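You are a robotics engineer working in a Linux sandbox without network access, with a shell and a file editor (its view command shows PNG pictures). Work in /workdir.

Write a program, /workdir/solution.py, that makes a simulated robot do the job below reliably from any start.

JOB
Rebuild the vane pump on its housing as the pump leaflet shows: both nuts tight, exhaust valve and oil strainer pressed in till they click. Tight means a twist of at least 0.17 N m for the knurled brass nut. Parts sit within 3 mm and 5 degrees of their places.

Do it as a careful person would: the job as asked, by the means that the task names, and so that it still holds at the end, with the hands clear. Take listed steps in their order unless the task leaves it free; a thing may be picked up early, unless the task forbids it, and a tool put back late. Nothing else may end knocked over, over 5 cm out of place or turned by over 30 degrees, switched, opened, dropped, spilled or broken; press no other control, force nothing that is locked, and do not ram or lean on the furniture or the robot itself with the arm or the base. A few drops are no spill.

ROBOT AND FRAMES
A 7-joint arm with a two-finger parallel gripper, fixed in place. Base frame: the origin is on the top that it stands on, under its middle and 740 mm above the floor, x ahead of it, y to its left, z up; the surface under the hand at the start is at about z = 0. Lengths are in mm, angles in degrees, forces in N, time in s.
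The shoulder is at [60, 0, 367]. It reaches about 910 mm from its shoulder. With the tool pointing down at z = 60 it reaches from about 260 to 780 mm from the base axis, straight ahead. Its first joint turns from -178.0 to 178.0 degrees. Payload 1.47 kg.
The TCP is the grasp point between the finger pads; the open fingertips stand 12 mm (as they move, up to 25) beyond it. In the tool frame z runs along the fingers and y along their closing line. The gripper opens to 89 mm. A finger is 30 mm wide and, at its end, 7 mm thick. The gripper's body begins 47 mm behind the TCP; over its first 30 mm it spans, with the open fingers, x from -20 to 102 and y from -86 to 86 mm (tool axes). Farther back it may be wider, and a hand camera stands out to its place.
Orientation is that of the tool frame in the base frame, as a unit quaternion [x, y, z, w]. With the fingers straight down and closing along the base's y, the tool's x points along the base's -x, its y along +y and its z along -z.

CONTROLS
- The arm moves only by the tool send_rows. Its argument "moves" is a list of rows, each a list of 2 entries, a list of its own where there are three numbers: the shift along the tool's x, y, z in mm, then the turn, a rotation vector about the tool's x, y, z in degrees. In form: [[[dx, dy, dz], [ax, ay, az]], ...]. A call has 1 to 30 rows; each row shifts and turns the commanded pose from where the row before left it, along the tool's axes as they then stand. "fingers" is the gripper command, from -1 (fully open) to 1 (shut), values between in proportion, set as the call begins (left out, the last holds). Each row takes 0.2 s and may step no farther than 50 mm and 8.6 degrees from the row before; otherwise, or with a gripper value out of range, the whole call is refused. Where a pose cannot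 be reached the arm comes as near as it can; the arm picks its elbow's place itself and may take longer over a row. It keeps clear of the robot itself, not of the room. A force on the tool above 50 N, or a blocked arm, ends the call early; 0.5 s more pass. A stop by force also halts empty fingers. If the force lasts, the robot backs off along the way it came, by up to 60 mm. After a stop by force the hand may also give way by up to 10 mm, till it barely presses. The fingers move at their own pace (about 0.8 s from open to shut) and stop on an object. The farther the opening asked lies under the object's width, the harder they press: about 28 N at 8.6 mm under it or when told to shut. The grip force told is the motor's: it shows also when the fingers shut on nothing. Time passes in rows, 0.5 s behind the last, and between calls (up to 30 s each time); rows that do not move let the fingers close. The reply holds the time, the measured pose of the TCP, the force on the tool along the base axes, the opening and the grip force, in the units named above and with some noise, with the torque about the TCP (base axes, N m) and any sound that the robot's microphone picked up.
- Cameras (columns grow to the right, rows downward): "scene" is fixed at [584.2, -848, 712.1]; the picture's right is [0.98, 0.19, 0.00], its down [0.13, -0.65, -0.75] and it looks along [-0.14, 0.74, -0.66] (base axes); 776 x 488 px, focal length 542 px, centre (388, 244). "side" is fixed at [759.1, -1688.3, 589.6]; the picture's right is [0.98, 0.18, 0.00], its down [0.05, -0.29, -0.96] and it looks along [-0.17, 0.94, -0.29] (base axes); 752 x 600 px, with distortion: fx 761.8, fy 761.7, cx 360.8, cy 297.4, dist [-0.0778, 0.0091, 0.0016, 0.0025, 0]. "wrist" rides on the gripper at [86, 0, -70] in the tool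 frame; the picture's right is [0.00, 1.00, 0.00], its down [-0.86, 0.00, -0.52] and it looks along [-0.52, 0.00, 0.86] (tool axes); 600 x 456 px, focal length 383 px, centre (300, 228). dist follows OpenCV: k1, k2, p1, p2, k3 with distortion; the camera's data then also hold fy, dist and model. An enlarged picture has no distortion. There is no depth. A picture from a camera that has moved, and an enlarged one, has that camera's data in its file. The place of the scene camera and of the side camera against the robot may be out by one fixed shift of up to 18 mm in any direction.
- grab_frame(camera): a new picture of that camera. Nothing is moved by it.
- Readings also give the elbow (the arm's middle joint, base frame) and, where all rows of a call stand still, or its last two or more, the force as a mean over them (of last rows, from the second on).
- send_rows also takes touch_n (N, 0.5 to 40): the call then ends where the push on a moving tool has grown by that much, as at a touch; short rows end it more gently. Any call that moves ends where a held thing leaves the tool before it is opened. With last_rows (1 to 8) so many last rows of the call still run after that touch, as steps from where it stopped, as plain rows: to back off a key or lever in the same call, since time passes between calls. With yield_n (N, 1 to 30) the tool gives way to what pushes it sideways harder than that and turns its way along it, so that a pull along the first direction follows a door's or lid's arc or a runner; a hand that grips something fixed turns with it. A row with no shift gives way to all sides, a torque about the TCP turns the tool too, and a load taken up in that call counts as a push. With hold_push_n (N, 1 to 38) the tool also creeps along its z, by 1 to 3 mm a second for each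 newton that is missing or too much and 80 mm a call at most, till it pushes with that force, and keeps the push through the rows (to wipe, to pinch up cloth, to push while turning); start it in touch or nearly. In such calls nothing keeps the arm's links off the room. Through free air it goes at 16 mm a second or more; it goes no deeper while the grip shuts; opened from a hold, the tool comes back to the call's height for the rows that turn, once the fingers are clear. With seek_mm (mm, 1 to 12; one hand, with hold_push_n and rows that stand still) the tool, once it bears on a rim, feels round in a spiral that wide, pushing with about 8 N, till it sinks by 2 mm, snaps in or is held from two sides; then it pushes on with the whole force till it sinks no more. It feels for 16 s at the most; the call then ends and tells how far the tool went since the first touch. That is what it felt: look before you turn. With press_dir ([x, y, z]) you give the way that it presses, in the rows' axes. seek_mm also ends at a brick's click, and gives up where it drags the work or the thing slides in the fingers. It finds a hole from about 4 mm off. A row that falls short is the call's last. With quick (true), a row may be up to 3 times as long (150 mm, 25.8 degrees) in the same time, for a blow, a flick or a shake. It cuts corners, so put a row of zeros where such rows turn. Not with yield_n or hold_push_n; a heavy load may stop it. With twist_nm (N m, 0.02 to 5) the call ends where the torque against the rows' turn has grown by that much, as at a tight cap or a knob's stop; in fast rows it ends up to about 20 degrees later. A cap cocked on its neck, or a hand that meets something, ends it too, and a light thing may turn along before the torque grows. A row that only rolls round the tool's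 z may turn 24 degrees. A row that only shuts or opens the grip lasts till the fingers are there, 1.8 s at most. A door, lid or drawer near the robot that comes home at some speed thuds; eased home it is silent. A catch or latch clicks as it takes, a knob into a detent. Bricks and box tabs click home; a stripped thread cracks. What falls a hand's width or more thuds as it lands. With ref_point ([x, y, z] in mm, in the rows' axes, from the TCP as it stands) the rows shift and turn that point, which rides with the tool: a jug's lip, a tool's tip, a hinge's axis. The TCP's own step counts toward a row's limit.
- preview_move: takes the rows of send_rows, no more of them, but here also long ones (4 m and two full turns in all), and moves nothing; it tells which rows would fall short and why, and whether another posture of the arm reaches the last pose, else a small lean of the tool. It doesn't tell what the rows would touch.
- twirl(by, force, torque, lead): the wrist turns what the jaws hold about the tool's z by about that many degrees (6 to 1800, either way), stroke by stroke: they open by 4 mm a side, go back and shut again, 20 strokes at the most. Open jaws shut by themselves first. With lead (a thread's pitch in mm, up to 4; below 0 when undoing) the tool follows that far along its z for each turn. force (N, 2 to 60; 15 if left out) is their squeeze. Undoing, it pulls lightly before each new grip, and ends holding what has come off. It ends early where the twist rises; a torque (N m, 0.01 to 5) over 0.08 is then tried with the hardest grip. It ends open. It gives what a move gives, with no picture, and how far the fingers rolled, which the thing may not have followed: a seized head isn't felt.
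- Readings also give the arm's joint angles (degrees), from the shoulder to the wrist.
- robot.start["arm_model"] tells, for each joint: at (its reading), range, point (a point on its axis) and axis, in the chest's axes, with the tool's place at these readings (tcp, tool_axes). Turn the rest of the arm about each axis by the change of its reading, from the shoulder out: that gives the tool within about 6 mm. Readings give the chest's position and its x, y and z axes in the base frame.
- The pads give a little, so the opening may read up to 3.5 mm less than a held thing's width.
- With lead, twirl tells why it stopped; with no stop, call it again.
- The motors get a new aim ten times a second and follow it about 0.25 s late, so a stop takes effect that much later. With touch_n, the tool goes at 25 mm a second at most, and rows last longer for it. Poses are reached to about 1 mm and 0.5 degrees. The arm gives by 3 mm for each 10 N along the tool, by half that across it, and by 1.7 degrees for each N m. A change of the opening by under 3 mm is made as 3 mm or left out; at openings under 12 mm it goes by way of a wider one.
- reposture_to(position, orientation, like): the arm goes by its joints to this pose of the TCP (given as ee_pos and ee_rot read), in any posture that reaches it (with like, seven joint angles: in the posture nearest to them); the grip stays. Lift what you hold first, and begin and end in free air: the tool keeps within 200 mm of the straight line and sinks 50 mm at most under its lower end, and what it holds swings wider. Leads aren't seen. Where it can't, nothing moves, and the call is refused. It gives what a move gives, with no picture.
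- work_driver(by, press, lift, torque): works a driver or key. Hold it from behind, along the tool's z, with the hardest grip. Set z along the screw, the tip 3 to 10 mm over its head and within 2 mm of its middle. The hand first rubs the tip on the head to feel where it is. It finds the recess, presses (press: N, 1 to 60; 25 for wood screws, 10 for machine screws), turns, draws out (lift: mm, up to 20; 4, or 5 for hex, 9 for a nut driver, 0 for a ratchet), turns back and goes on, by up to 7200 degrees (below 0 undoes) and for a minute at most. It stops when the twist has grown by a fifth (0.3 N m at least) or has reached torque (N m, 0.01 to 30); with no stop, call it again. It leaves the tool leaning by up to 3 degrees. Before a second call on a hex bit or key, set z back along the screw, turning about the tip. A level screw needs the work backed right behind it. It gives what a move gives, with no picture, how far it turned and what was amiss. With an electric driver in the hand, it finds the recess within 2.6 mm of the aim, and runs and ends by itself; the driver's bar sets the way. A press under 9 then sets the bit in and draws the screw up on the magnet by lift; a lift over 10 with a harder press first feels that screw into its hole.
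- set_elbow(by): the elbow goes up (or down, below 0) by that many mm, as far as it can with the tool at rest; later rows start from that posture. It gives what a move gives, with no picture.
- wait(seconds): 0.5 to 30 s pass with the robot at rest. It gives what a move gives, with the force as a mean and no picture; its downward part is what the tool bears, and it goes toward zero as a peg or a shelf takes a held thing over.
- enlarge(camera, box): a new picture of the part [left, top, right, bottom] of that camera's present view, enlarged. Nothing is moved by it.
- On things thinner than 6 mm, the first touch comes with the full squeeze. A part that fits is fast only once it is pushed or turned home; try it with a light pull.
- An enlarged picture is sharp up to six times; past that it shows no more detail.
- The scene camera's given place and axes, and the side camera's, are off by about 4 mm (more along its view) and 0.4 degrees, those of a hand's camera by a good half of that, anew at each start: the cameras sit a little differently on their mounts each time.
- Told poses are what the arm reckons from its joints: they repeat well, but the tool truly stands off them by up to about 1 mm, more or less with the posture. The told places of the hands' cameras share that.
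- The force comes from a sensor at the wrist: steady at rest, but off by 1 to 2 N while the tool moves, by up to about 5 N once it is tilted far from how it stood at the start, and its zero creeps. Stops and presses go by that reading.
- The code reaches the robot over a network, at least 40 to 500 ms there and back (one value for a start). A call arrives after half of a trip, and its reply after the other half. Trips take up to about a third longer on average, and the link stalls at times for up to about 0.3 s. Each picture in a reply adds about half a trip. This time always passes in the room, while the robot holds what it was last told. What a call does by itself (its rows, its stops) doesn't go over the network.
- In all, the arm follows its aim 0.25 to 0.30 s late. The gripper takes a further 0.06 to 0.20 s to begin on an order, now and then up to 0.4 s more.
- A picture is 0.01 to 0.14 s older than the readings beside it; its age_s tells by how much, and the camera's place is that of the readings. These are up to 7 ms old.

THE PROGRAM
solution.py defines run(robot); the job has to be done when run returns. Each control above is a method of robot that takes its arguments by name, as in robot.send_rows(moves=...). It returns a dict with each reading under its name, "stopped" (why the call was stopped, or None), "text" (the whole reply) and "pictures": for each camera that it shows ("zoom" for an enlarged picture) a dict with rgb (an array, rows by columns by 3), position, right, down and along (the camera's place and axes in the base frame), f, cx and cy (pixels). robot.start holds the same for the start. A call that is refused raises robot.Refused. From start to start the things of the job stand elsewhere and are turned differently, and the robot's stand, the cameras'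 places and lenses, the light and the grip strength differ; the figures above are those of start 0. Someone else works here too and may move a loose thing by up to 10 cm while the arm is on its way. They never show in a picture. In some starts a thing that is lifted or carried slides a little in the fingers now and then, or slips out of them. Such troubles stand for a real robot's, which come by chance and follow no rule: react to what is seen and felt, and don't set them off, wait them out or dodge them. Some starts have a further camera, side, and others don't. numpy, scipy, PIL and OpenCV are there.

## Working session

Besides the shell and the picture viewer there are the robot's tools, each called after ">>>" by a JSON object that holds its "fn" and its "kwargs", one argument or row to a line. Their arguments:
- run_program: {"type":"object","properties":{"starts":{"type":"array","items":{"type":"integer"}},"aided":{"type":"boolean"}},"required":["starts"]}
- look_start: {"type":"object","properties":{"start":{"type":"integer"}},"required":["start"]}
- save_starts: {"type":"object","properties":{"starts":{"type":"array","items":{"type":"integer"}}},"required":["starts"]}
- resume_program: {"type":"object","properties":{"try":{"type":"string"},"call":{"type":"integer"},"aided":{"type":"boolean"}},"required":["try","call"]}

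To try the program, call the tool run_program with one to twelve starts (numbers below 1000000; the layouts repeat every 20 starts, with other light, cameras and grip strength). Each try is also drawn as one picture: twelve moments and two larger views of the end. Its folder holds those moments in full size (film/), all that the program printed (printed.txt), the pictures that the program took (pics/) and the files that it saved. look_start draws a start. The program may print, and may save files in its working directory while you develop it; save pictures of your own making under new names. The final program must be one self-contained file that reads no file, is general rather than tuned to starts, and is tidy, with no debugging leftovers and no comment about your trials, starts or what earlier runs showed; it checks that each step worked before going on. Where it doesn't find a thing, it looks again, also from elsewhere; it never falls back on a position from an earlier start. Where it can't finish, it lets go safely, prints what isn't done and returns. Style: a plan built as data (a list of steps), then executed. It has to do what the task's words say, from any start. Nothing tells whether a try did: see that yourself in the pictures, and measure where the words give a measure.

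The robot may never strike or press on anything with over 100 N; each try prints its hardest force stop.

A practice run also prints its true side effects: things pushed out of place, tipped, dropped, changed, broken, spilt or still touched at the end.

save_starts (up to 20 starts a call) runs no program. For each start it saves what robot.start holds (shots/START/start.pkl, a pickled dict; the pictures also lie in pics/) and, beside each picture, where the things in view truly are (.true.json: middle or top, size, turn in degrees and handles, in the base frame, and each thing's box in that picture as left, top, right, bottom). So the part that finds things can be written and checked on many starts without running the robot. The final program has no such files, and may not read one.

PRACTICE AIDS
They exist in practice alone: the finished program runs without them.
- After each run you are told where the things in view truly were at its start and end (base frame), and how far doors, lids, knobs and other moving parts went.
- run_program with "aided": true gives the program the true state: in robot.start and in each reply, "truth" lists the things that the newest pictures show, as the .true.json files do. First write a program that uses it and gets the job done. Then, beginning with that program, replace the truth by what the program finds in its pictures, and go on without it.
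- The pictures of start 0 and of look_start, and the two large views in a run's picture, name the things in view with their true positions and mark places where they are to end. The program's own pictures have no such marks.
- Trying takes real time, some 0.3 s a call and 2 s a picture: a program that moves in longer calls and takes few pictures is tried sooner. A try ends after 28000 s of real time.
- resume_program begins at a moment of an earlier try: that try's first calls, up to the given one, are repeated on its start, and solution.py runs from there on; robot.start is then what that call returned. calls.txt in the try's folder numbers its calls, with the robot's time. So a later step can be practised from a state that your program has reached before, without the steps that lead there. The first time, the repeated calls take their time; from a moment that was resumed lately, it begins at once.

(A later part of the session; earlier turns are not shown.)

```bash
cd /workdir && wc -l src/*.py dev/* && ls runs
```

```text
    82 src/a_geom.py
   179 src/b_shapes.py
   182 src/c_parts.py
   157 src/d_hand.py
   288 src/e_vision.py
   215 src/f_arm.py
   316 src/g_world.py
   107 src/h_grasp.py
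   375 src/i_work.py
    33 src/z_run.py
    68 dev/base.py
     7 dev/build.py
    66 dev/fitdims.py
    43 dev/hooks.py
   273 dev/i_work_pecks.py
    26 dev/lib.py
    48 dev/measure.py
     8 dev/mont.py
    23 dev/rect.py
    14 dev/resume.sh
     3 dev/show.sh
    53 dev/t_plan.py
    10 dev/t_scene.py
    10 dev/t_spot.py
     9 dev/t_spot0.py
  2595 total
002_start1
003_start1
004_start1
005_start1
006_start1
007_start17
008_start0
009_start0
009_start1
010_start1
011_start0
011_start2
```

```bash
cd /workdir && cat src/a_geom.py src/b_shapes.py src/c_parts.py
```

```text
"""Rebuilds the vane pump on its housing.

Lengths are in mm, angles in degrees, forces in N. A pose is a 4 x 4 matrix.
"""
from collections import Counter
from dataclasses import dataclass
from itertools import islice, product
from typing import Callable

import cv2
import numpy as np
from scipy import ndimage
from scipy.spatial.distance import cdist
from scipy.spatial.transform import Rotation

# ---------------------------------------------------------------- geometry

EX, EY, EZ = np.eye(3)


def unit(v):
    return v / (np.linalg.norm(v, axis=-1, keepdims=True) + 1e-12)


def wrap(angle, period=360.0):
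    return (angle + period / 2) % period - period / 2


def turn(vector):
    """Rotation matrix of a rotation vector."""
    return cv2.Rodrigues(np.radians(np.asarray(vector, float)))[0]


def turn_vector(matrix):
    return Rotation.from_matrix(matrix[:3, :3]).as_rotvec(degrees=True)


def swing(a, b):
    """Rotation vector of the shortest turn from direction a to direction b."""
    axis = np.cross(a, b)
    if np.linalg.norm(axis) < 1e-9 and a @ b < 0:
        return 180 * unit(np.cross(a, EX if abs(a[0]) < 0.7 else EY))
    return unit(axis) * np.degrees(np.arctan2(np.linalg.norm(axis), a @ b))


def angle_between(a, b):
    return float(np.linalg.norm(swing(a, b)))


def bearing(v):
    return float(np.degrees(np.arctan2(v[1], v[0])))


def pose(position=(0, 0, 0), rotation=None, yaw=0.0):
    out = np.eye(4)
    out[:3, :3] = turn(EZ * yaw) if rotation is None else rotation
    out[:3, 3] = position
    return out


def inverse(frame):
    return pose(-frame[:3, :3].T @ frame[:3, 3], frame[:3, :3].T)


def carry(frame, points):
    return np.asarray(points, float) @ frame[:3, :3].T + frame[:3, 3]


def shifted(frame, offset):
    return pose(frame[:3, 3] + offset, frame[:3, :3])


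def nudged(frame, change):
    """The frame shifted by change[:3] and turned about its origin by change[3:]."""
    return pose(frame[:3, 3] + change[:3], turn(change[3:]) @ frame[:3, :3])


def change_between(a, b):
    """The change that nudges frame a to frame b."""
    return np.concatenate([b[:3, 3] - a[:3, 3], turn_vector(b[:3, :3] @ a[:3, :3].T)])


# ---------------------------------------------------------------- solids

CORNERS = np.array([(x, y, z) for x in (-1, 1) for y in (-1, 1) for z in (-1, 1)], float)


def arc(centre, radius, start=0.0, end=360.0):
    count = int(max(abs(end - start) / 11, np.radians(abs(end - start)) * radius / 2.1)) + 1
    angles = np.radians(np.linspace(start, end, count, endpoint=False))
    return np.asarray(centre, float) + radius * np.stack([np.cos(angles), np.sin(angles)], 1)


def polar(radius, angle):
    return radius * np.array([np.cos(np.radians(angle)), np.sin(np.radians(angle))])


def line(a, b, step=1.45):
    return np.linspace(a, b, int(np.linalg.norm(np.subtract(b, a)) / step) + 1, endpoint=False)


def rectangle(half_x, half_y, centre=(0, 0), step=1.45):
    corners = np.array([(-1, -1), (1, -1), (1, 1), (-1, 1)]) * (half_x, half_y) + centre
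    return np.vstack([line(a, b, step) for a, b in zip(corners, np.roll(corners, -1, 0))])


def grid(low, high, step):
    return np.stack(np.meshgrid(*(np.arange(a, b + step / 2, step) for a, b in zip(low, high))), -1)


def at_height(points, z):
    points = np.asarray(points, float)
    return np.concatenate([points, np.full_like(points[..., :1], z)], -1)


def loop_edges(loop, z):
    ahead = np.roll(loop, -1, 0)
    return at_height((loop + ahead) / 2, z), at_height(unit(ahead - loop), 0.0)


def join_edges(edges):
    if not edges:
        return np.zeros((0, 3)), np.zeros((0, 3))
    return np.vstack([e[0] for e in edges]), np.vstack([e[1] for e in edges])


class Prism:
    """An outline (first loop) with holes (other loops), drawn out along z; creases are its upright edges."""
    GRID = 0.25

    def __init__(self, loops, low, high, creases=()):
        self.loops, self.low, self.high = loops, low, high
        self.corner = loops[0].min(0) - 1
        self.mask = None
        uprights = [line((*crease, low), (*crease, high)) for crease in creases]
        self.sharp_edges = join_edges([loop_edges(loop, high) for loop in loops]
                                      + [(points, np.tile(EZ, (len(points), 1))) for points in uprights])

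    def edges(self, eye):
        return self.sharp_edges

    def inside(self, points):
        if self.mask is None:
            width, height = ((self.loops[0].max(0) + 1 - self.corner) / self.GRID).astype(int)
            mask = np.zeros((height, width), np.uint8)
            cv2.fillPoly(mask, [np.int32((p - self.corner) / self.GRID * 8) for p in self.loops], 1, shift=3)
            self.mask = cv2.erode(mask, np.ones((3, 3), np.uint8)).astype(bool)
        cell = np.rint((points[..., :2] - self.corner) / self.GRID).astype(int)
        rows, columns = self.mask.shape
        within = self.mask[cell[..., 1].clip(0, rows - 1), cell[..., 0].clip(0, columns - 1)]
        return within & (points[..., 2] > self.low + 0.05) & (points[..., 2] < self.high - 0.05)

    def skin(self):
        """Points on the outer wall and the top."""
        heights = np.linspace(self.low, self.high, int((self.high - self.low) / 9) + 2)
        top = grid(self.loops[0].min(0), self.loops[0].max(0), 5.0).reshape(-1, 2)
        top = top[self.inside(at_height(top, (self.low + self.high) / 2))]
        return np.vstack([at_height(self.loops[0], z) for z in heights] + [at_height(top, self.high)])


class Block:
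    """A box with chamfered edges, standing on z = 0; it is recognised by its outline."""

    def __init__(self, half_x, half_y, height, chamfer):
        self.half, self.centre = np.array([half_x, half_y, height / 2]), EZ * height / 2
        self.chamfer = chamfer
        self.corners = self.centre + np.vstack([CORNERS * (self.half - chamfer * (1 - axis)) for axis in np.eye(3)])

    def edges(self, eye):
        local = (self.corners - eye) @ turn(swing(EZ, unit(self.centre - eye)))
        hull = self.corners[cv2.convexHull(np.float32(local[:, :2] / local[:, 2:]), returnPoints=False)[:, 0]]
        sides = [(line(a, b, 0.9)[1:], unit(b - a)) for a, b in zip(hull, np.roll(hull, -1, 0))]
        return join_edges([(points, np.tile(way, (len(points), 1))) for points, way in sides])

    def inside(self, points):
        return (abs(points - self.centre) < self.half - self.chamfer).all(-1)

    def skin(self):
        outline = rectangle(*self.half[:2], step=3.0)
        return np.vstack([at_height(outline, z) for z in np.linspace(0, 2 * self.half[2], 7)])


class Lathe:
    """A round solid with a profile of (radius, z) from the bottom up; rims are its sharp circles."""

    def __init__(self, profile, rims=(), centre=(0, 0), flanks=True):
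        self.profile = np.array(profile, float)
        self.centre = np.array([*centre, 0.0])
        self.flanks = flanks
        self.rims = []
        for radius, z in rims:
            ring = arc((0, 0), radius)
            self.rims.append((at_height(ring + centre, z), at_height(unit(ring[:, ::-1] * (-1, 1)), 0.0)))

    def edges(self, eye):
        edges = list(self.rims)
        eye = eye - self.centre
        for (r0, z0), (r1, z1) in zip(self.profile, self.profile[1:]):
            if not self.flanks or z1 - z0 < 0.9:
                continue
            cosine = (r0 + (r1 - r0) / (z1 - z0) * (eye[2] - z0)) / (np.hypot(*eye[:2]) + 1e-9)
            if abs(cosine) > 0.97:
                continue
            count = min(int((z1 - z0) / 0.93) + 1, 16)
            part = (np.arange(count)[:, None] + 0.5) / count
            for side in (-1, 1):
                way = polar(1, bearing(eye) + side * np.degrees(np.arccos(cosine)))
                a, b = np.array([*(r0 * way), z0]), np.array([*(r1 * way), z1])
                edges.append((self.centre + a + part * (b - a), np.tile(unit(b - a), (count, 1))))
        return join_edges(edges)

    def inside(self, points):
        local = points - self.centre
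        radius = np.interp(local[..., 2], self.profile[:, 1], self.profile[:, 0], 0, 0)
        ends = (local[..., 2] > self.profile[0, 1] + 0.05) & (local[..., 2] < self.profile[-1, 1] - 0.05)
        return ends & (np.hypot(local[..., 0], local[..., 1]) < radius - 0.1)

    def skin(self):
        rings = np.vstack([line(a, b, 5.0) for a, b in zip(self.profile, self.profile[1:])] + [self.profile[-1]])
        return np.vstack([at_height(arc(self.centre[:2], r), z) for r, z in rings])


class Placed:
    """A solid in a pose of its own."""

    def __init__(self, solid, frame):
        self.solid, self.frame, self.back = solid, frame, inverse(frame)

    def edges(self, eye):
        points, tangents = self.solid.edges(carry(self.back, eye))
        return carry(self.frame, points), tangents @ self.frame[:3, :3].T

    def inside(self, points):
        return self.solid.inside(carry(self.back, points))

    def skin(self):
        return carry(self.frame, self.solid.skin())


class Shape:
    """A rigid thing made of solids."""
    STEPS = np.concatenate([np.arange(0.4, 8, 0.6), np.arange(8, 40, 1.6), np.arange(40, 130, 4.0)])

    def __init__(self, *solids):
        self.solids = solids
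        self.skin = np.vstack([solid.skin() for solid in solids])
        self.middle = (self.skin.min(0) + self.skin.max(0)) / 2
        self.radius = np.linalg.norm(self.skin - self.middle, axis=1).max()

    def edges(self, eye):
        return join_edges([solid.edges(eye) for solid in self.solids])

    def inside(self, points):
        return np.any([solid.inside(points) for solid in self.solids], 0)

    def hides(self, points, eye):
        """For each point, whether this shape lies between it and the eye."""
        rays = points[:, None] + unit(eye - points)[:, None] * self.STEPS[:, None]
        return self.inside(rays).any(1)


# ---------------------------------------------------------------- the pump and its parts
# The pump's frame stands on the bench under the shaft, with the studs on its -y side.
# A part's frame is upright when the part is assembled.

BODY_CENTRE = np.array([0.0, 3.75])
BODY_RADIUS = 40.8
STUDS = [(-50.05, -14.0), (50.05, -14.0)]
VALVE_PORT, STRAINER_PORT = (-21.0, 24.0), (21.0, 24.0)
STUD_TOP, SHAFT_TOP, TRAY_TOP = 111.0, 89.0, 12.0
NUT_LEAD, NUT_TWIST = 1.0, 0.25


def eared_outline():
    ear, radius = np.array(STUDS[1]), 8.85
    low, high = (BODY_CENTRE + polar(BODY_RADIUS, a) for a in (-34.3, -5.2))
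    first, last = (wrap(bearing(p - ear) + side * np.degrees(np.arccos(radius / np.linalg.norm(p - ear))))
                   for p, side in ((low, 1), (high, -1)))
    half = np.vstack([arc(BODY_CENTRE, BODY_RADIUS, -90, -34.3), line(low, ear + polar(radius, first)),
                      arc(ear, radius, first, last), line(ear + polar(radius, last), high),
                      arc(BODY_CENTRE, BODY_RADIUS, -5.2, 90)])
    return np.vstack([half, [BODY_CENTRE + (0, BODY_RADIUS)], half[:0:-1] * (-1, 1)])


def eared(height, *holes):
    return Prism([eared_outline(), *holes, *(arc(stud, 3.6) for stud in STUDS)], 0, height)


def two_flats(radius, flat):
    angle = np.degrees(np.arccos(flat / radius))
    half = np.vstack([line(polar(radius, -angle), polar(radius, angle), 0.9), arc((0, 0), radius, angle, 180 - angle)])
    return np.vstack([half, -half])


def rotor_shape(height):
    angle = np.degrees(np.arcsin(2.88 / 27))
    half = np.vstack([line(polar(27, -angle), (8.55, -2.88)), line((8.55, -2.88), (8.55, 2.88)),
                      line((8.55, 2.88), polar(27, angle)), arc((0, 0), 27, angle, 180 - angle)])
    return Shape(Prism([np.vstack([half, -half]), two_flats(7.5, 5.45)], 0, height))


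def stud_solid(centre):
    return Lathe([(2.92, 34), (2.92, 92), (2.92, STUD_TOP - 2), (2, STUD_TOP)], [(2, STUD_TOP)], centre)


BASE = Prism([rectangle(75, 57.5, (0, 2.3), 5.0)], 0, 8)
HOUSING = Shape(Prism([eared_outline(), arc((0, 0), 13.15)], 8, 34), BASE, *map(stud_solid, STUDS),
                Lathe([(5, 34), (5, 85), (3, SHAFT_TOP)], [(3, SHAFT_TOP)], flanks=False))
SHAFT = Shape(Prism([two_flats(7.05, 5.05)], 34, 85, CORNERS[::2, :2] * (5.05, 4.92)),
              Lathe([(5, 85), (3, SHAFT_TOP)], flanks=False))
TRAY = Shape(Prism([rectangle(130, 54, step=4.0)], 0, TRAY_TOP))
LEAFLET_WIDTH, LEAFLET_SLOPE, LEAFLET_FOOT = 428.0, np.array([0.0, 148.0, 268.0]), 194.0


class Grip:
    """A way to hold a part.

    point has to lie between the pads, from least to depth behind the fingertips. ways are the
    closing directions, or None for any across the part's axis. gap is the room left at each
    side on the way in. Grips that are not for fitting serve only to bring a part into reach.
    """

    def __init__(self, point, width, least, depth, ways=None, gap=5.0, offsets=(0,), fitting=True):
        self.point, self.width, self.least, self.depth = np.array(point, float), width, least, depth
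        self.ways, self.gap, self.offsets, self.fitting = ways, gap, offsets, fitting


class Kind:
    """A sort of part.

    rests are the directions of its frame that can point up when it lies still: first the
    assembled one; from each other one it is turned over to the one before. twins are the turns
    about its middle that leave it the same. tint bounds its colour against the bench, as
    log ratios of red and of blue to green. circles are the radii by which it is spotted.
    """

    def __init__(self, name, shape, grips, tint, rests=(EZ,), twins=(), circles=(), centre=(0, 0), perch=0.0):
        self.name, self.shape, self.grips, self.tint = name, shape, grips, np.array(tint)
        self.rests, self.circles, self.perch = [unit(np.array(r, float)) for r in rests], circles, perch
        self.round, self.flat = isinstance(shape.solids[0], Lathe), isinstance(shape.solids[0], Prism)
        self.face = np.array([*centre, shape.solids[0].skin()[:, 2].max()])
        about = pose((0, 0, shape.middle[2]))
        self.twins = [np.eye(4)] + [about @ pose(rotation=turn(180 * axis)) @ inverse(about) for axis in twins]

    def yaws(self, rest):
        """Turns about the vertical that cover all the ways it can look in a rest."""
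        if self.round and abs(self.rests[rest][2]) > 0.99:
            return [0]
        return range(0, 180 if len(self.twins) == 4 else 360, 4 if self.flat else 12)

    def resting(self, rest, middle, floor, yaw=0.0):
        """The pose in which the part lies on a floor of that height."""
        return self.grounded(turn(EZ * yaw) @ turn(swing(self.rests[rest], EZ)), middle, floor)

    def grounded(self, rotation, middle, floor):
        position = np.array([*middle[:2], 0.0]) - rotation @ self.shape.middle
        position[2] = floor - (self.shape.skin @ rotation[2]).min()
        return pose(position, rotation)

    def rest_of(self, frame):
        """The rest nearest to this pose, and the angle by which the pose is off it."""
        ups = [(frame @ twin)[2, :3] for twin in self.twins]
        if self.round:
            ups = [np.array([np.hypot(*up[:2]), 0, up[2]]) for up in ups]
        errors = [min(angle_between(rest, up) for up in ups) for rest in self.rests]
        return int(np.argmin(errors)), min(errors)


def leaning(angle):
    return turn(EY * angle) @ EZ


def level_ways(angles):
    return [np.array([*polar(1, a), 0.0]) for a in angles]


STEEL = [(-0.03, 0.42), (-0.1, 0.45)]
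ANYWHERE = (0, 4, -4, 8, -8, 11, -11)
BETWEEN_EARS = level_ways([90, 80, 100, 70, 110, 60, 120, 52, 128])


def rotor_kind(name, height):
    grip = Grip((0, 0, height - 4), 54, 3, 8, level_ways(range(90, 270, 10)))
    return Kind(name, rotor_shape(height), [grip], STEEL, (EZ, EY), (EX, EY, EZ), circles=[27])


def ring_kind(name, height):
    grips = [Grip((*BODY_CENTRE, height - 4), 2 * BODY_RADIUS, 3, 9, BETWEEN_EARS)]
    grips += [Grip((*(BODY_CENTRE + polar(34.4, a)), height - 4), 13, 3, 14, level_ways([a]), fitting=False)
              for a in (20, 40, 60, 90, 120, 140, 160, 240, 270, 300)]
    return Kind(name, Shape(eared(height, arc(BODY_CENTRE, 31.7))), grips, STEEL, twins=[EY],
                circles=[BODY_RADIUS], centre=BODY_CENTRE)


def vane_kind(name, height, tint):
    grips = [Grip((0, 0, height - 3.5), 5, 2, 3.5, [EY], 4, ANYWHERE),
             Grip((0, 0, height / 2), 5, 1, 4, [EY], 4, ANYWHERE, fitting=False),
             Grip((0, 0, height / 2), height, 1, 4, [EZ], 3, ANYWHERE, fitting=False)]
    grips += [Grip((0, y, z), 20, 1.5, 4, [EX], 3, ANYWHERE + (12.5, -12.5), fitting=False)
              for y in (-2, 2) for z in (4, height / 2, height - 4)]
    return Kind(name, Shape(Block(10, 2.5, height, 0.6)), grips, tint, (EZ, EY, EX), (EX, EY, EZ))


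SEAL = Kind("shaft seal", Shape(Lathe([(12.45, 0), (12.45, 5.7)], [(12.45, 0), (12.45, 5.7), (7.55, 5.7)])),
            [Grip((0, 0, 4.5), 24.9, 1.5, 2.6)], [(0.42, 1.6), (-1.4, -0.08)], twins=[EX],
            circles=[12.45, 7.55], perch=20)
TALL_ROTOR, SHORT_ROTOR = rotor_kind("tall rotor", 25.8), rotor_kind("short rotor", 15.8)
TALL_RING, SHORT_RING = ring_kind("tall ring", 26), ring_kind("short ring", 16)
BROWN_VANE = vane_kind("brown vane", 25.3, [(0.45, 1.3), (-1.2, -0.05)])
GREEN_VANE = vane_kind("green vane", 15.3, [(-1.2, -0.1), (-0.9, 0.03)])
PLATE = Kind("middle plate", Shape(eared(6, arc((0, 0), 7.9), arc((0, 31), 3.5))),
             [Grip((*BODY_CENTRE, 4), 2 * BODY_RADIUS, 2, 3.3, BETWEEN_EARS, offsets=(0, 8, -8, 12, -12))],
             STEEL, twins=[EY], circles=[BODY_RADIUS], centre=BODY_CENTRE, perch=12)
COVER = Kind("end cover", Shape(eared(8, arc(VALVE_PORT, 3.55), arc(STRAINER_PORT, 4.55)),
                                Lathe([(12.5, 8), (12.5, 20), (10.5, 22)], flanks=False)),
             [Grip((0, 0, 17), 25, 3, 7.5, level_ways(range(90, 270, 15)), offsets=(0, 6, -6))],
             STEEL, circles=[BODY_RADIUS], centre=BODY_CENTRE)
WASHER = Kind("washer", Shape(Lathe([(9.03, 0), (9.03, 2)], [(9.03, 2), (3.32, 2)], flanks=False)),
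              [Grip((0, 0, 1.5), 18, 0.7, 2.7)], STEEL, twins=[EX], circles=[9.03, 3.32], perch=20)
NUT = Kind("knurled nut", Shape(Lathe([(7, 0), (7, 4.99), (12.5, 5), (12.5, 15)], [(12.5, 15), (3.32, 15)])),
           [Grip((0, 0, 11), 25, 2.5, 5, offsets=ANYWHERE)], [(0.15, 0.75), (-2.5, -0.15)], (EZ, EX, -EZ),
           circles=[12.5, 3.32])
VALVE = Kind("exhaust valve",
             Shape(Lathe([(2.1, -7), (3.12, -5.8), (3.12, -0.01), (9.8, 0), (9.8, 2), (6, 5), (6, 15.4),
                          (5.55, 16.45), (4.5, 16.9)], [(2.1, -7), (9.8, 0), (9.8, 2), (6, 5), (5.55, 16.45)])),
             [Grip((0, 0, 12), 12, 2.5, 6, gap=6, offsets=(0, 4, -4, 7, -7, 10.5, -10.5)),
              Grip((0, 0, 5), 25, 2.5, 6, [EZ], 4, ANYWHERE, fitting=False),
              Grip((0, 0, 1), 19.6, 2, 6, None, 4, ANYWHERE, fitting=False)],
             [(0.8, 3.0), (-0.4, 0.5)], (EZ, leaning(42.3), leaning(106), -EZ))
STRAINER = Kind("oil strainer",
                Shape(Lathe([(3.12, -7), (4.1, -5.8), (4.1, -0.01), (9, 0), (9, 3), (8.5, 3.01), (8.5, 23),
                             (9, 23.01), (9, 24.3), (8.3, 25)], [(3.12, -7), (9, 0), (9, 3), (9, 23), (8.5, 24.9)])),
                [Grip((0, 0, 18), 18, 3, 9, offsets=ANYWHERE), Grip((0, 0, 20.5), 18, 3, 9, offsets=ANYWHERE),
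                 Grip((0, 0, 12), 18, 3, 9, offsets=ANYWHERE, fitting=False),
                 Grip((0, 0, 9), 32, 2.5, 6, [EZ], 4, ANYWHERE, fitting=False)],
                [(0.1, 0.5), (-0.5, 0.35)], (EZ, EX, -EZ))


def lookalikes(kind):
    groups = (TALL_ROTOR, SHORT_ROTOR), (TALL_RING, SHORT_RING, PLATE, COVER), (BROWN_VANE, SEAL)
    return next((group for group in groups if kind in group), (kind,))
```

```bash
cd /workdir && cat src/d_hand.py src/f_arm.py
```

```text
# ---------------------------------------------------------------- the robot's body

FULL_OPENING = 88.9
FINGER_HALF_WIDTH = 15.0
CAMERA = pose((85.5, 0, -70.6), np.array([[0, -0.8557, -0.5175], [1, 0, 0], [0, -0.5175, 0.8557]]))


def tip_length(opening):
    """How far the fingertips stand beyond the TCP; the fingers swing on 55 mm links."""
    return float(np.sqrt(55 ** 2 - (opening / 2 - 9) ** 2) - 30)


class Hand:
    """The gripper at one opening, as boxes in the tool frame."""

    def __init__(self, opening):
        tip, pad = tip_length(opening), opening / 2
        finger = [(-15, 15, pad, pad + 7, tip - 20, tip), (-15.5, 15.5, pad, pad + 14, tip - 42, tip - 17),
                  (-20, 20, pad, pad + 27, tip - 62, tip - 36), (-18, 18, pad, pad + 43, -90, tip - 50)]
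        body = [(-24, 24, -54, 54, -77, -47), (-38, 38, -54, 54, -150, -64), (-57, -30, -18, 18, -118, -76),
                (68, 104, -18, 18, -92, -52), (30, 80, -8, 8, -122, -75)]
        boxes = np.array(finger + [(a, b, -d, -c, e, f) for a, b, c, d, e, f in finger] + body)
        self.centres, self.halves = (boxes[:, 1::2] + boxes[:, ::2]) / 2, (boxes[:, 1::2] - boxes[:, ::2]) / 2
        self.corners = (self.centres[:, None] + self.halves[:, None] * CORNERS).reshape(-1, 3)

    def distance(self, points):
        """Distance of each point from the hand, below zero inside."""
        beyond = abs(points[:, None] - self.centres) - self.halves
        return (np.linalg.norm(beyond.clip(0), axis=2) + beyond.max(2).clip(None, 0)).min(1)

    def hides(self, points, eye):
        """For each point, whether a finger lies between it and the eye, or nearly."""
        centres, halves = self.centres[:8], self.halves[:8] + 0.7
        way = (eye - points)[:, None] + 1e-9
        a, b = (centres - halves - points[:, None]) / way, (centres + halves - points[:, None]) / way
        return (np.minimum(a, b).max(2).clip(0) < np.maximum(a, b).min(2).clip(None, 1)).any(1)


class Kinematics:
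    """The arm's model, as the robot gives it."""

    def __init__(self, start):
        model = start["arm_model"]
        chest = pose(start["chest position"], np.transpose(start["chest axes"]))
        self.zero, self.limits = np.array(model["at"]), np.array(model["range"])
        self.points, self.axes = carry(chest, model["point"]), unit(np.array(model["axis"]) @ chest[:3, :3].T)
        self.tool = chest @ pose(model["tcp"], np.transpose(model["tool_axes"]))
        self.shoulder = self.points[0]

    def forward(self, joints):
        """The tool's pose, a point on each joint's axis, and the axes."""
        frame, points, axes = np.eye(4), [], []
        for point, axis, angle in zip(self.points, self.axes, joints - self.zero):
            points.append(carry(frame, point))
            axes.append(frame[:3, :3] @ axis)
            rotation = turn(axis * angle)
            frame = frame @ pose(point - rotation @ point, rotation)
        return frame @ self.tool, np.array(points), np.array(axes)

    def solve(self, target, joints, mobility=np.ones(7), rounds=8):
        """Joint angles near the given ones that reach the target, or None."""
        for _ in range(rounds):
            tool, points, axes = self.forward(joints)
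            twist = cv2.Rodrigues(target[:3, :3] @ tool[:3, :3].T)[0][:, 0]
            error = np.concatenate([target[:3, 3] - tool[:3, 3], 300 * twist])
            if np.linalg.norm(error) < 2:
                return joints
            jacobian = np.hstack([np.cross(axes, tool[:3, 3] - points), 300 * axes]).T * mobility
            step = np.degrees(mobility * (jacobian.T @ np.linalg.solve(jacobian @ jacobian.T + 100 * np.eye(6), error)))
            joints = joints + step / max(1.0, abs(step).max() / 20)
        return None

    def azimuth(self, frame):
        return bearing(frame[:3, 3] - self.shoulder)

    def wrist(self, frame):
        """Where the wrist's centre stands from the shoulder when the arm is in its natural posture."""
        back = frame[:3, 3] - 247 * frame[:3, 2] - self.shoulder
        outward = unit(back * (1, 1, 0))
        return back - 76 * unit(outward - frame[:3, 2] * (outward @ frame[:3, 2]))

    def within_reach(self, frame):
        wrist = self.wrist(frame)
        return np.linalg.norm(wrist) < 640 and np.hypot(*wrist[:2]) > 160

    def natural(self, frame):
        """Joint angles for a pose with the elbow up, or None."""
        wrist = self.wrist(frame)
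        span = min(np.linalg.norm(wrist), 640)
        lift = np.degrees(np.arccos((298 ** 2 + span ** 2 - 351 ** 2) / (2 * 298 * span)))
        fold = 203 - np.degrees(np.arccos((298 ** 2 + 351 ** 2 - span ** 2) / (2 * 298 * 351)))
        pitch = angle_between(EZ, wrist) - lift - 10
        seed = np.array([bearing(wrist), pitch, 0, fold, 0, 0, 0])
        tool, _, axes = self.forward(seed)
        seed[5] = swing(tool[:3, 2], frame[:3, 2]) @ axes[5]
        seed[6] = wrap(bearing(wrist) - split(frame)[1])
        joints = self.solve(frame, seed, np.array([1, 1, 0.6, 1, 1, 1, 1]), 25)
        if joints is not None:
            joints[6] = wrap(joints[6])
        return joints

    def allows(self, joints, margin):
        return joints is not None and (np.minimum(joints - self.limits[:, 0], self.limits[:, 1] - joints) > margin).all()

    def link_points(self, joints):
        """Points along the middle of the forearm and the wrist."""
        tool, points, axes = self.forward(joints)
        return np.vstack([points[5] - np.outer((0, 50, 100, 150, 210, 270), axes[4]),
                          tool[:3, 3] - np.outer((175, 215, 250), tool[:3, 2])])


def split(frame):
    """A tool pose's lean from straight down (a rotation vector) and the heading of its x axis."""
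    lean = swing(-EZ, frame[:3, 2])
    return lean, bearing(turn(-lean) @ frame[:3, 0])


def tool_pose(position, heading, lean=(0, 0, 0)):
    return pose(position, turn(lean) @ turn(EZ * heading) @ np.diag([1.0, -1, -1]))


def stand_points(shoulder):
    """Points on the robot's mounting plate, its pedestal and its column."""
    plate = Prism([rectangle(138, 173, (-2, 47), 6.0)], 70, 100).skin()
    column = Lathe([(66, 100), (66, 300), (85, 320), (85, 430)], centre=shoulder[:2]).skin()[::23]
    return np.vstack([plate[plate[:, 0] > 0], column, Lathe([(112, 0), (112, 70)]).skin()[::7]])


class Obstacles:
    """The things to keep clear of, as points; each group has its own safety margin."""
    LINK_RADIUS = 54.0
    FAR = 25.0

    def __init__(self, groups):
        self.points = np.vstack([points for points, _ in groups])
        self.margins = np.concatenate([np.full(len(points), float(margin)) for points, margin in groups])
        self.tall = self.points[:, 2] > 60

    def near(self, frame, low, high):
        local = carry(inverse(frame), self.points)
        close = ((local > low - self.FAR - 12) & (local < high + self.FAR + 12)).all(1)
        return local[close], self.margins[close]

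    def hand_room(self, hand, frame):
        points, margins = self.near(frame, hand.corners.min(0), hand.corners.max(0))
        return (hand.distance(points) - margins).min(initial=self.FAR)

    def part_room(self, shape, frame):
        low, high = shape.skin.min(0), shape.skin.max(0)
        points, margins = self.near(frame, low, high)
        return (np.linalg.norm(points - points.clip(low, high), axis=1) - margins).min(initial=self.FAR)

    def link_room(self, links):
        gaps = cdist(links, self.points[self.tall]) - self.margins[self.tall]
        return min(gaps.min(), links[:, 2].min() - 10) - self.LINK_RADIUS


# ---------------------------------------------------------------- moving the arm

class Trouble(Exception):
    """Something did not go as meant; the step may be tried again."""


class NoWay(Trouble):
    """There is no clear way to a pose; nothing has moved."""


COMPLIANCE = np.array([0.15, 0.15, 0.3])


class Arm:
    """Sends the arm to poses.

    aim is the commanded pose, from which each row counts. bias is what has to be added to the
    tool's readings for them to agree with the told places of the hand's camera.
    """

    def __init__(self, robot):
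        self.robot, self.reading = robot, robot.start
        self.kinematics = Kinematics(robot.start)
        self.bias, self.pictures = np.zeros(6), 0
        self.aim, self.doubt = self.tool, 1.0
        self.heard = ""

    @property
    def tool(self):
        return nudged(pose(self.reading["ee_pos"], Rotation.from_quat(self.reading["ee_rot"]).as_matrix()), self.bias)

    @property
    def joints(self):
        return np.array(self.reading["joint angles"], float)

    @property
    def opening(self):
        return float(self.reading["opening"])

    @property
    def force(self):
        return np.array(self.reading.get("mean force", self.reading["wrist_force"]), float)

    def agree_with(self, tool):
        """Learns the bias from the tool's pose as a picture tells it."""
        self.pictures += 1
        change = change_between(self.tool, tool) / min(self.pictures, 4)
        self.bias, self.aim = self.bias + change, nudged(self.aim, change)

    def take_in(self, reply, aim=None):
        """Notes a reply. Without a known aim, the measured pose has to stand for it."""
        self.reading = reply
        self.heard += reply["text"]
        if aim is None:
            self.aim, self.doubt = self.tool, 1 + self.force @ self.force / 4
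        else:
            self.aim = aim
        return reply

    def rows(self, frames):
        steps = [inverse(a) @ b for a, b in zip([self.aim, *frames], frames)]
        return [[step[:3, 3].round(4).tolist(), turn_vector(step).round(4).tolist()] for step in steps]

    def follow(self, frames, **options):
        """Goes through these poses, one row each; tells whether it got to the end."""
        for first in range(0, len(frames), 30):
            batch = frames[first:first + 30]
            reply = self.robot.send_rows(moves=self.rows(batch), **options)
            arrived = not reply["stopped"] and "out of reach" not in reply["text"]
            self.take_in(reply, batch[-1] if arrived and "hold_push_n" not in options else None)
            if not arrived:
                return False
        return True

    def straight(self, goal, speed, start=None):
        """Poses on the straight way to a goal, for a speed in mm/s."""
        start = self.aim if start is None else start
        change = change_between(start, goal)
        count = int(max(np.linalg.norm(change[:3]) / (0.2 * speed), np.linalg.norm(change[3:]) / 8)) + 1
        return [nudged(start, change * (i + 1) / count) for i in range(count)]

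    def glide(self, frames):
        """A move through free air, ending at rest."""
        if not self.follow(frames + [frames[-1]] * 2):
            raise Trouble(f"the arm stopped short ({self.reading['stopped'] or 'out of reach'})")
        trust = self.doubt / (1 + self.doubt)
        self.aim, self.doubt = nudged(self.aim, trust * change_between(self.aim, self.tool)), trust + 0.02

    def move(self, goal, speed=80.0):
        self.glide(self.straight(goal, speed))

    def corrected(self, goal):
        """What to aim at for a goal straight below, given how the tool now stands off its aim."""
        return shifted(goal, 0.7 * (self.aim - self.tool)[:3, 3])

    def feel(self, goal, speed, touch):
        """Moves toward a goal till the push grows by touch; tells whether it met something."""
        return not self.follow(self.straight(goal, speed), touch_n=touch)

    def push(self, force, rows, **options):
        """Bears straight down with a force."""
        self.follow([self.aim] * rows, hold_push_n=force, press_dir=(-self.aim[2, :3]).tolist(), **options)

    def seek(self, width, force):
        """Feels round in a spiral, pushing down, and follows the held part as far as it sinks."""
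        self.push(force, 3, seek_mm=width)

    def ease(self):
        """Takes the strain out of the arm where it still bears on something."""
        if np.linalg.norm(self.force) > 4:
            give = self.aim[:3, :3] @ (self.force @ self.aim[:3, :3] * COMPLIANCE)
            self.follow([shifted(self.aim, give)] * 3)
            self.take_in(self.reading)

    def rest(self, rows=3):
        self.follow([self.aim] * rows)

    def open_to(self, width):
        rows = 3 + int(abs(width - self.opening) / 18) + 3 * (min(width, self.opening) < 12)
        self.follow([self.aim] * rows, fingers=float(np.clip(1 - 2 * width / FULL_OPENING, -1, 1)))

    def coordinates(self, frame, roll):
        """Azimuth, distance and height round the shoulder, lean, and the heading that suits this wrist roll."""
        lean, heading = split(frame)
        azimuth = self.kinematics.azimuth(frame)
        distance = np.linalg.norm((frame[:3, 3] - self.kinematics.shoulder)[:2])
        return np.array([azimuth, distance, frame[2, 3], *(turn(-EZ * azimuth) @ lean),
                         azimuth - roll + wrap(heading - azimuth + roll)])

    def frame_at(self, coordinates):
        azimuth, distance, height, *lean, heading = coordinates
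        position = (*(self.kinematics.shoulder[:2] + polar(distance, azimuth)), height)
        return tool_pose(position, heading, turn(EZ * azimuth) @ lean)

    def routes(self, goal, roll):
        """Ways to a goal that swing round the shoulder, from the lowest to the highest."""
        ends = self.coordinates(self.aim, self.joints[6]), self.coordinates(goal, roll)
        lowest = max(ends[0][2], ends[1][2])
        for height in [None, lowest] + [z for z in (130, 190, 260, 340, 420) if z > lowest + 20]:
            for drawn_in in (False, True) if height else (False,):
                vias = [end.copy() for end in ends] if height else []
                for via in vias:
                    via[2] = height
                    if drawn_in:
                        via[1], via[3:6] = np.clip(via[1], 300, 520), via[3:6] / 3
                stops, frames = [ends[0], *vias, ends[1]], []
                for a, b in zip(stops, stops[1:]):
                    change = abs(b - a)
                    length = np.linalg.norm([np.radians(change[0]) * max(a[1], b[1]), *change[1:3]])
                    lean = np.radians(max(np.linalg.norm(a[3:6]), np.linalg.norm(b[3:6])))
                    angle = change[6] + np.linalg.norm(change[3:6]) + lean * change[0]
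                    count = int(np.ceil(max(length / 30, angle / 8.3) - 1e-6))
                    frames += [self.frame_at(a + (b - a) * (i + 1) / count) for i in range(count)]
                yield frames or [goal]

    def room(self, frame, obstacles, load):
        """The least distance of the hand and its load from the bench and all on it."""
        hand = Hand(self.opening)
        gaps = [obstacles.hand_room(hand, frame), carry(frame, hand.corners)[:, 2].min()]
        if load:
            shape, hold = load
            gaps += [obstacles.part_room(shape, frame @ hold), carry(frame @ hold, shape.skin)[:, 2].min()]
        return min(gaps)

    def is_clear(self, frames, obstacles, load):
        """Whether hand, load and arm keep their distance; they may come closer where the way begins and ends."""
        ends = [(end[:3, 3], self.room(end, obstacles, load) - 1) for end in (self.aim, frames[-1])]
        for frame in frames:
            needed = min(16, *(gap + 0.15 * max(0, np.linalg.norm(frame[:3, 3] - end) - 50) for end, gap in ends))
            if self.room(frame, obstacles, load) < needed:
                return False
        joints = self.joints
        least = min(0.0, obstacles.link_room(self.kinematics.link_points(joints)) - 1)
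        for frame in frames:
            joints = self.kinematics.solve(frame, joints)
            if not self.kinematics.allows(joints, -2) or obstacles.link_room(self.kinematics.link_points(joints)) < least:
                return False
        return True

    def can_follow(self, frames):
        sparse = frames[::-1][::(len(frames) - 1) // 30 + 1][::-1]
        return "would fall short" not in self.robot.preview_move(moves=self.rows(sparse))["text"]

    def travel(self, goal, obstacles, load=None, onward=()):
        """Goes to a goal by a clear way, provided the poses onward can be reached from there.

        load is the (shape, pose in the tool frame) of a held part.
        """
        joints = self.kinematics.natural(goal)
        if joints is not None:
            tail = [frame for a, b in zip([goal, *onward], onward) for frame in self.straight(b, 150, a)]
            clear = (frames for frames in self.routes(goal, joints[6]) if self.is_clear(frames, obstacles, load))
            for frames in islice(clear, 3):
                if self.can_follow(frames + tail):
                    self.glide(frames)
                    return self.straighten(joints, obstacles, load)
        note('noway', goal[:3, 3], split(goal), joints, self.joints)
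        raise NoWay("there is no clear way for the arm")

    def straighten(self, joints, obstacles, load):
        """Takes up these joint angles where the elbow has wandered far from them and there is room."""
        goal = self.aim
        frames = [self.kinematics.forward(between)[0] for between in np.linspace(self.joints, joints, 9)]
        needed = min(15, self.room(goal, obstacles, load) - 3)
        if abs(joints - self.joints).max() > 25 and all(self.room(frame, obstacles, load) > max(needed, 8) for frame in frames):
            note('straighten', self.joints, max(np.linalg.norm(f[:3, 3] - goal[:3, 3]) for f in frames))
            told = nudged(goal, -self.bias)
            try:
                self.take_in(self.robot.reposture_to(position=told[:3, 3].tolist(), like=joints.tolist(),
                                                     orientation=Rotation.from_matrix(told[:3, :3]).as_quat().tolist()))
            except self.robot.Refused:
                return
            note('   ->', self.joints, self.tool[:3, 3] - goal[:3, 3])
```

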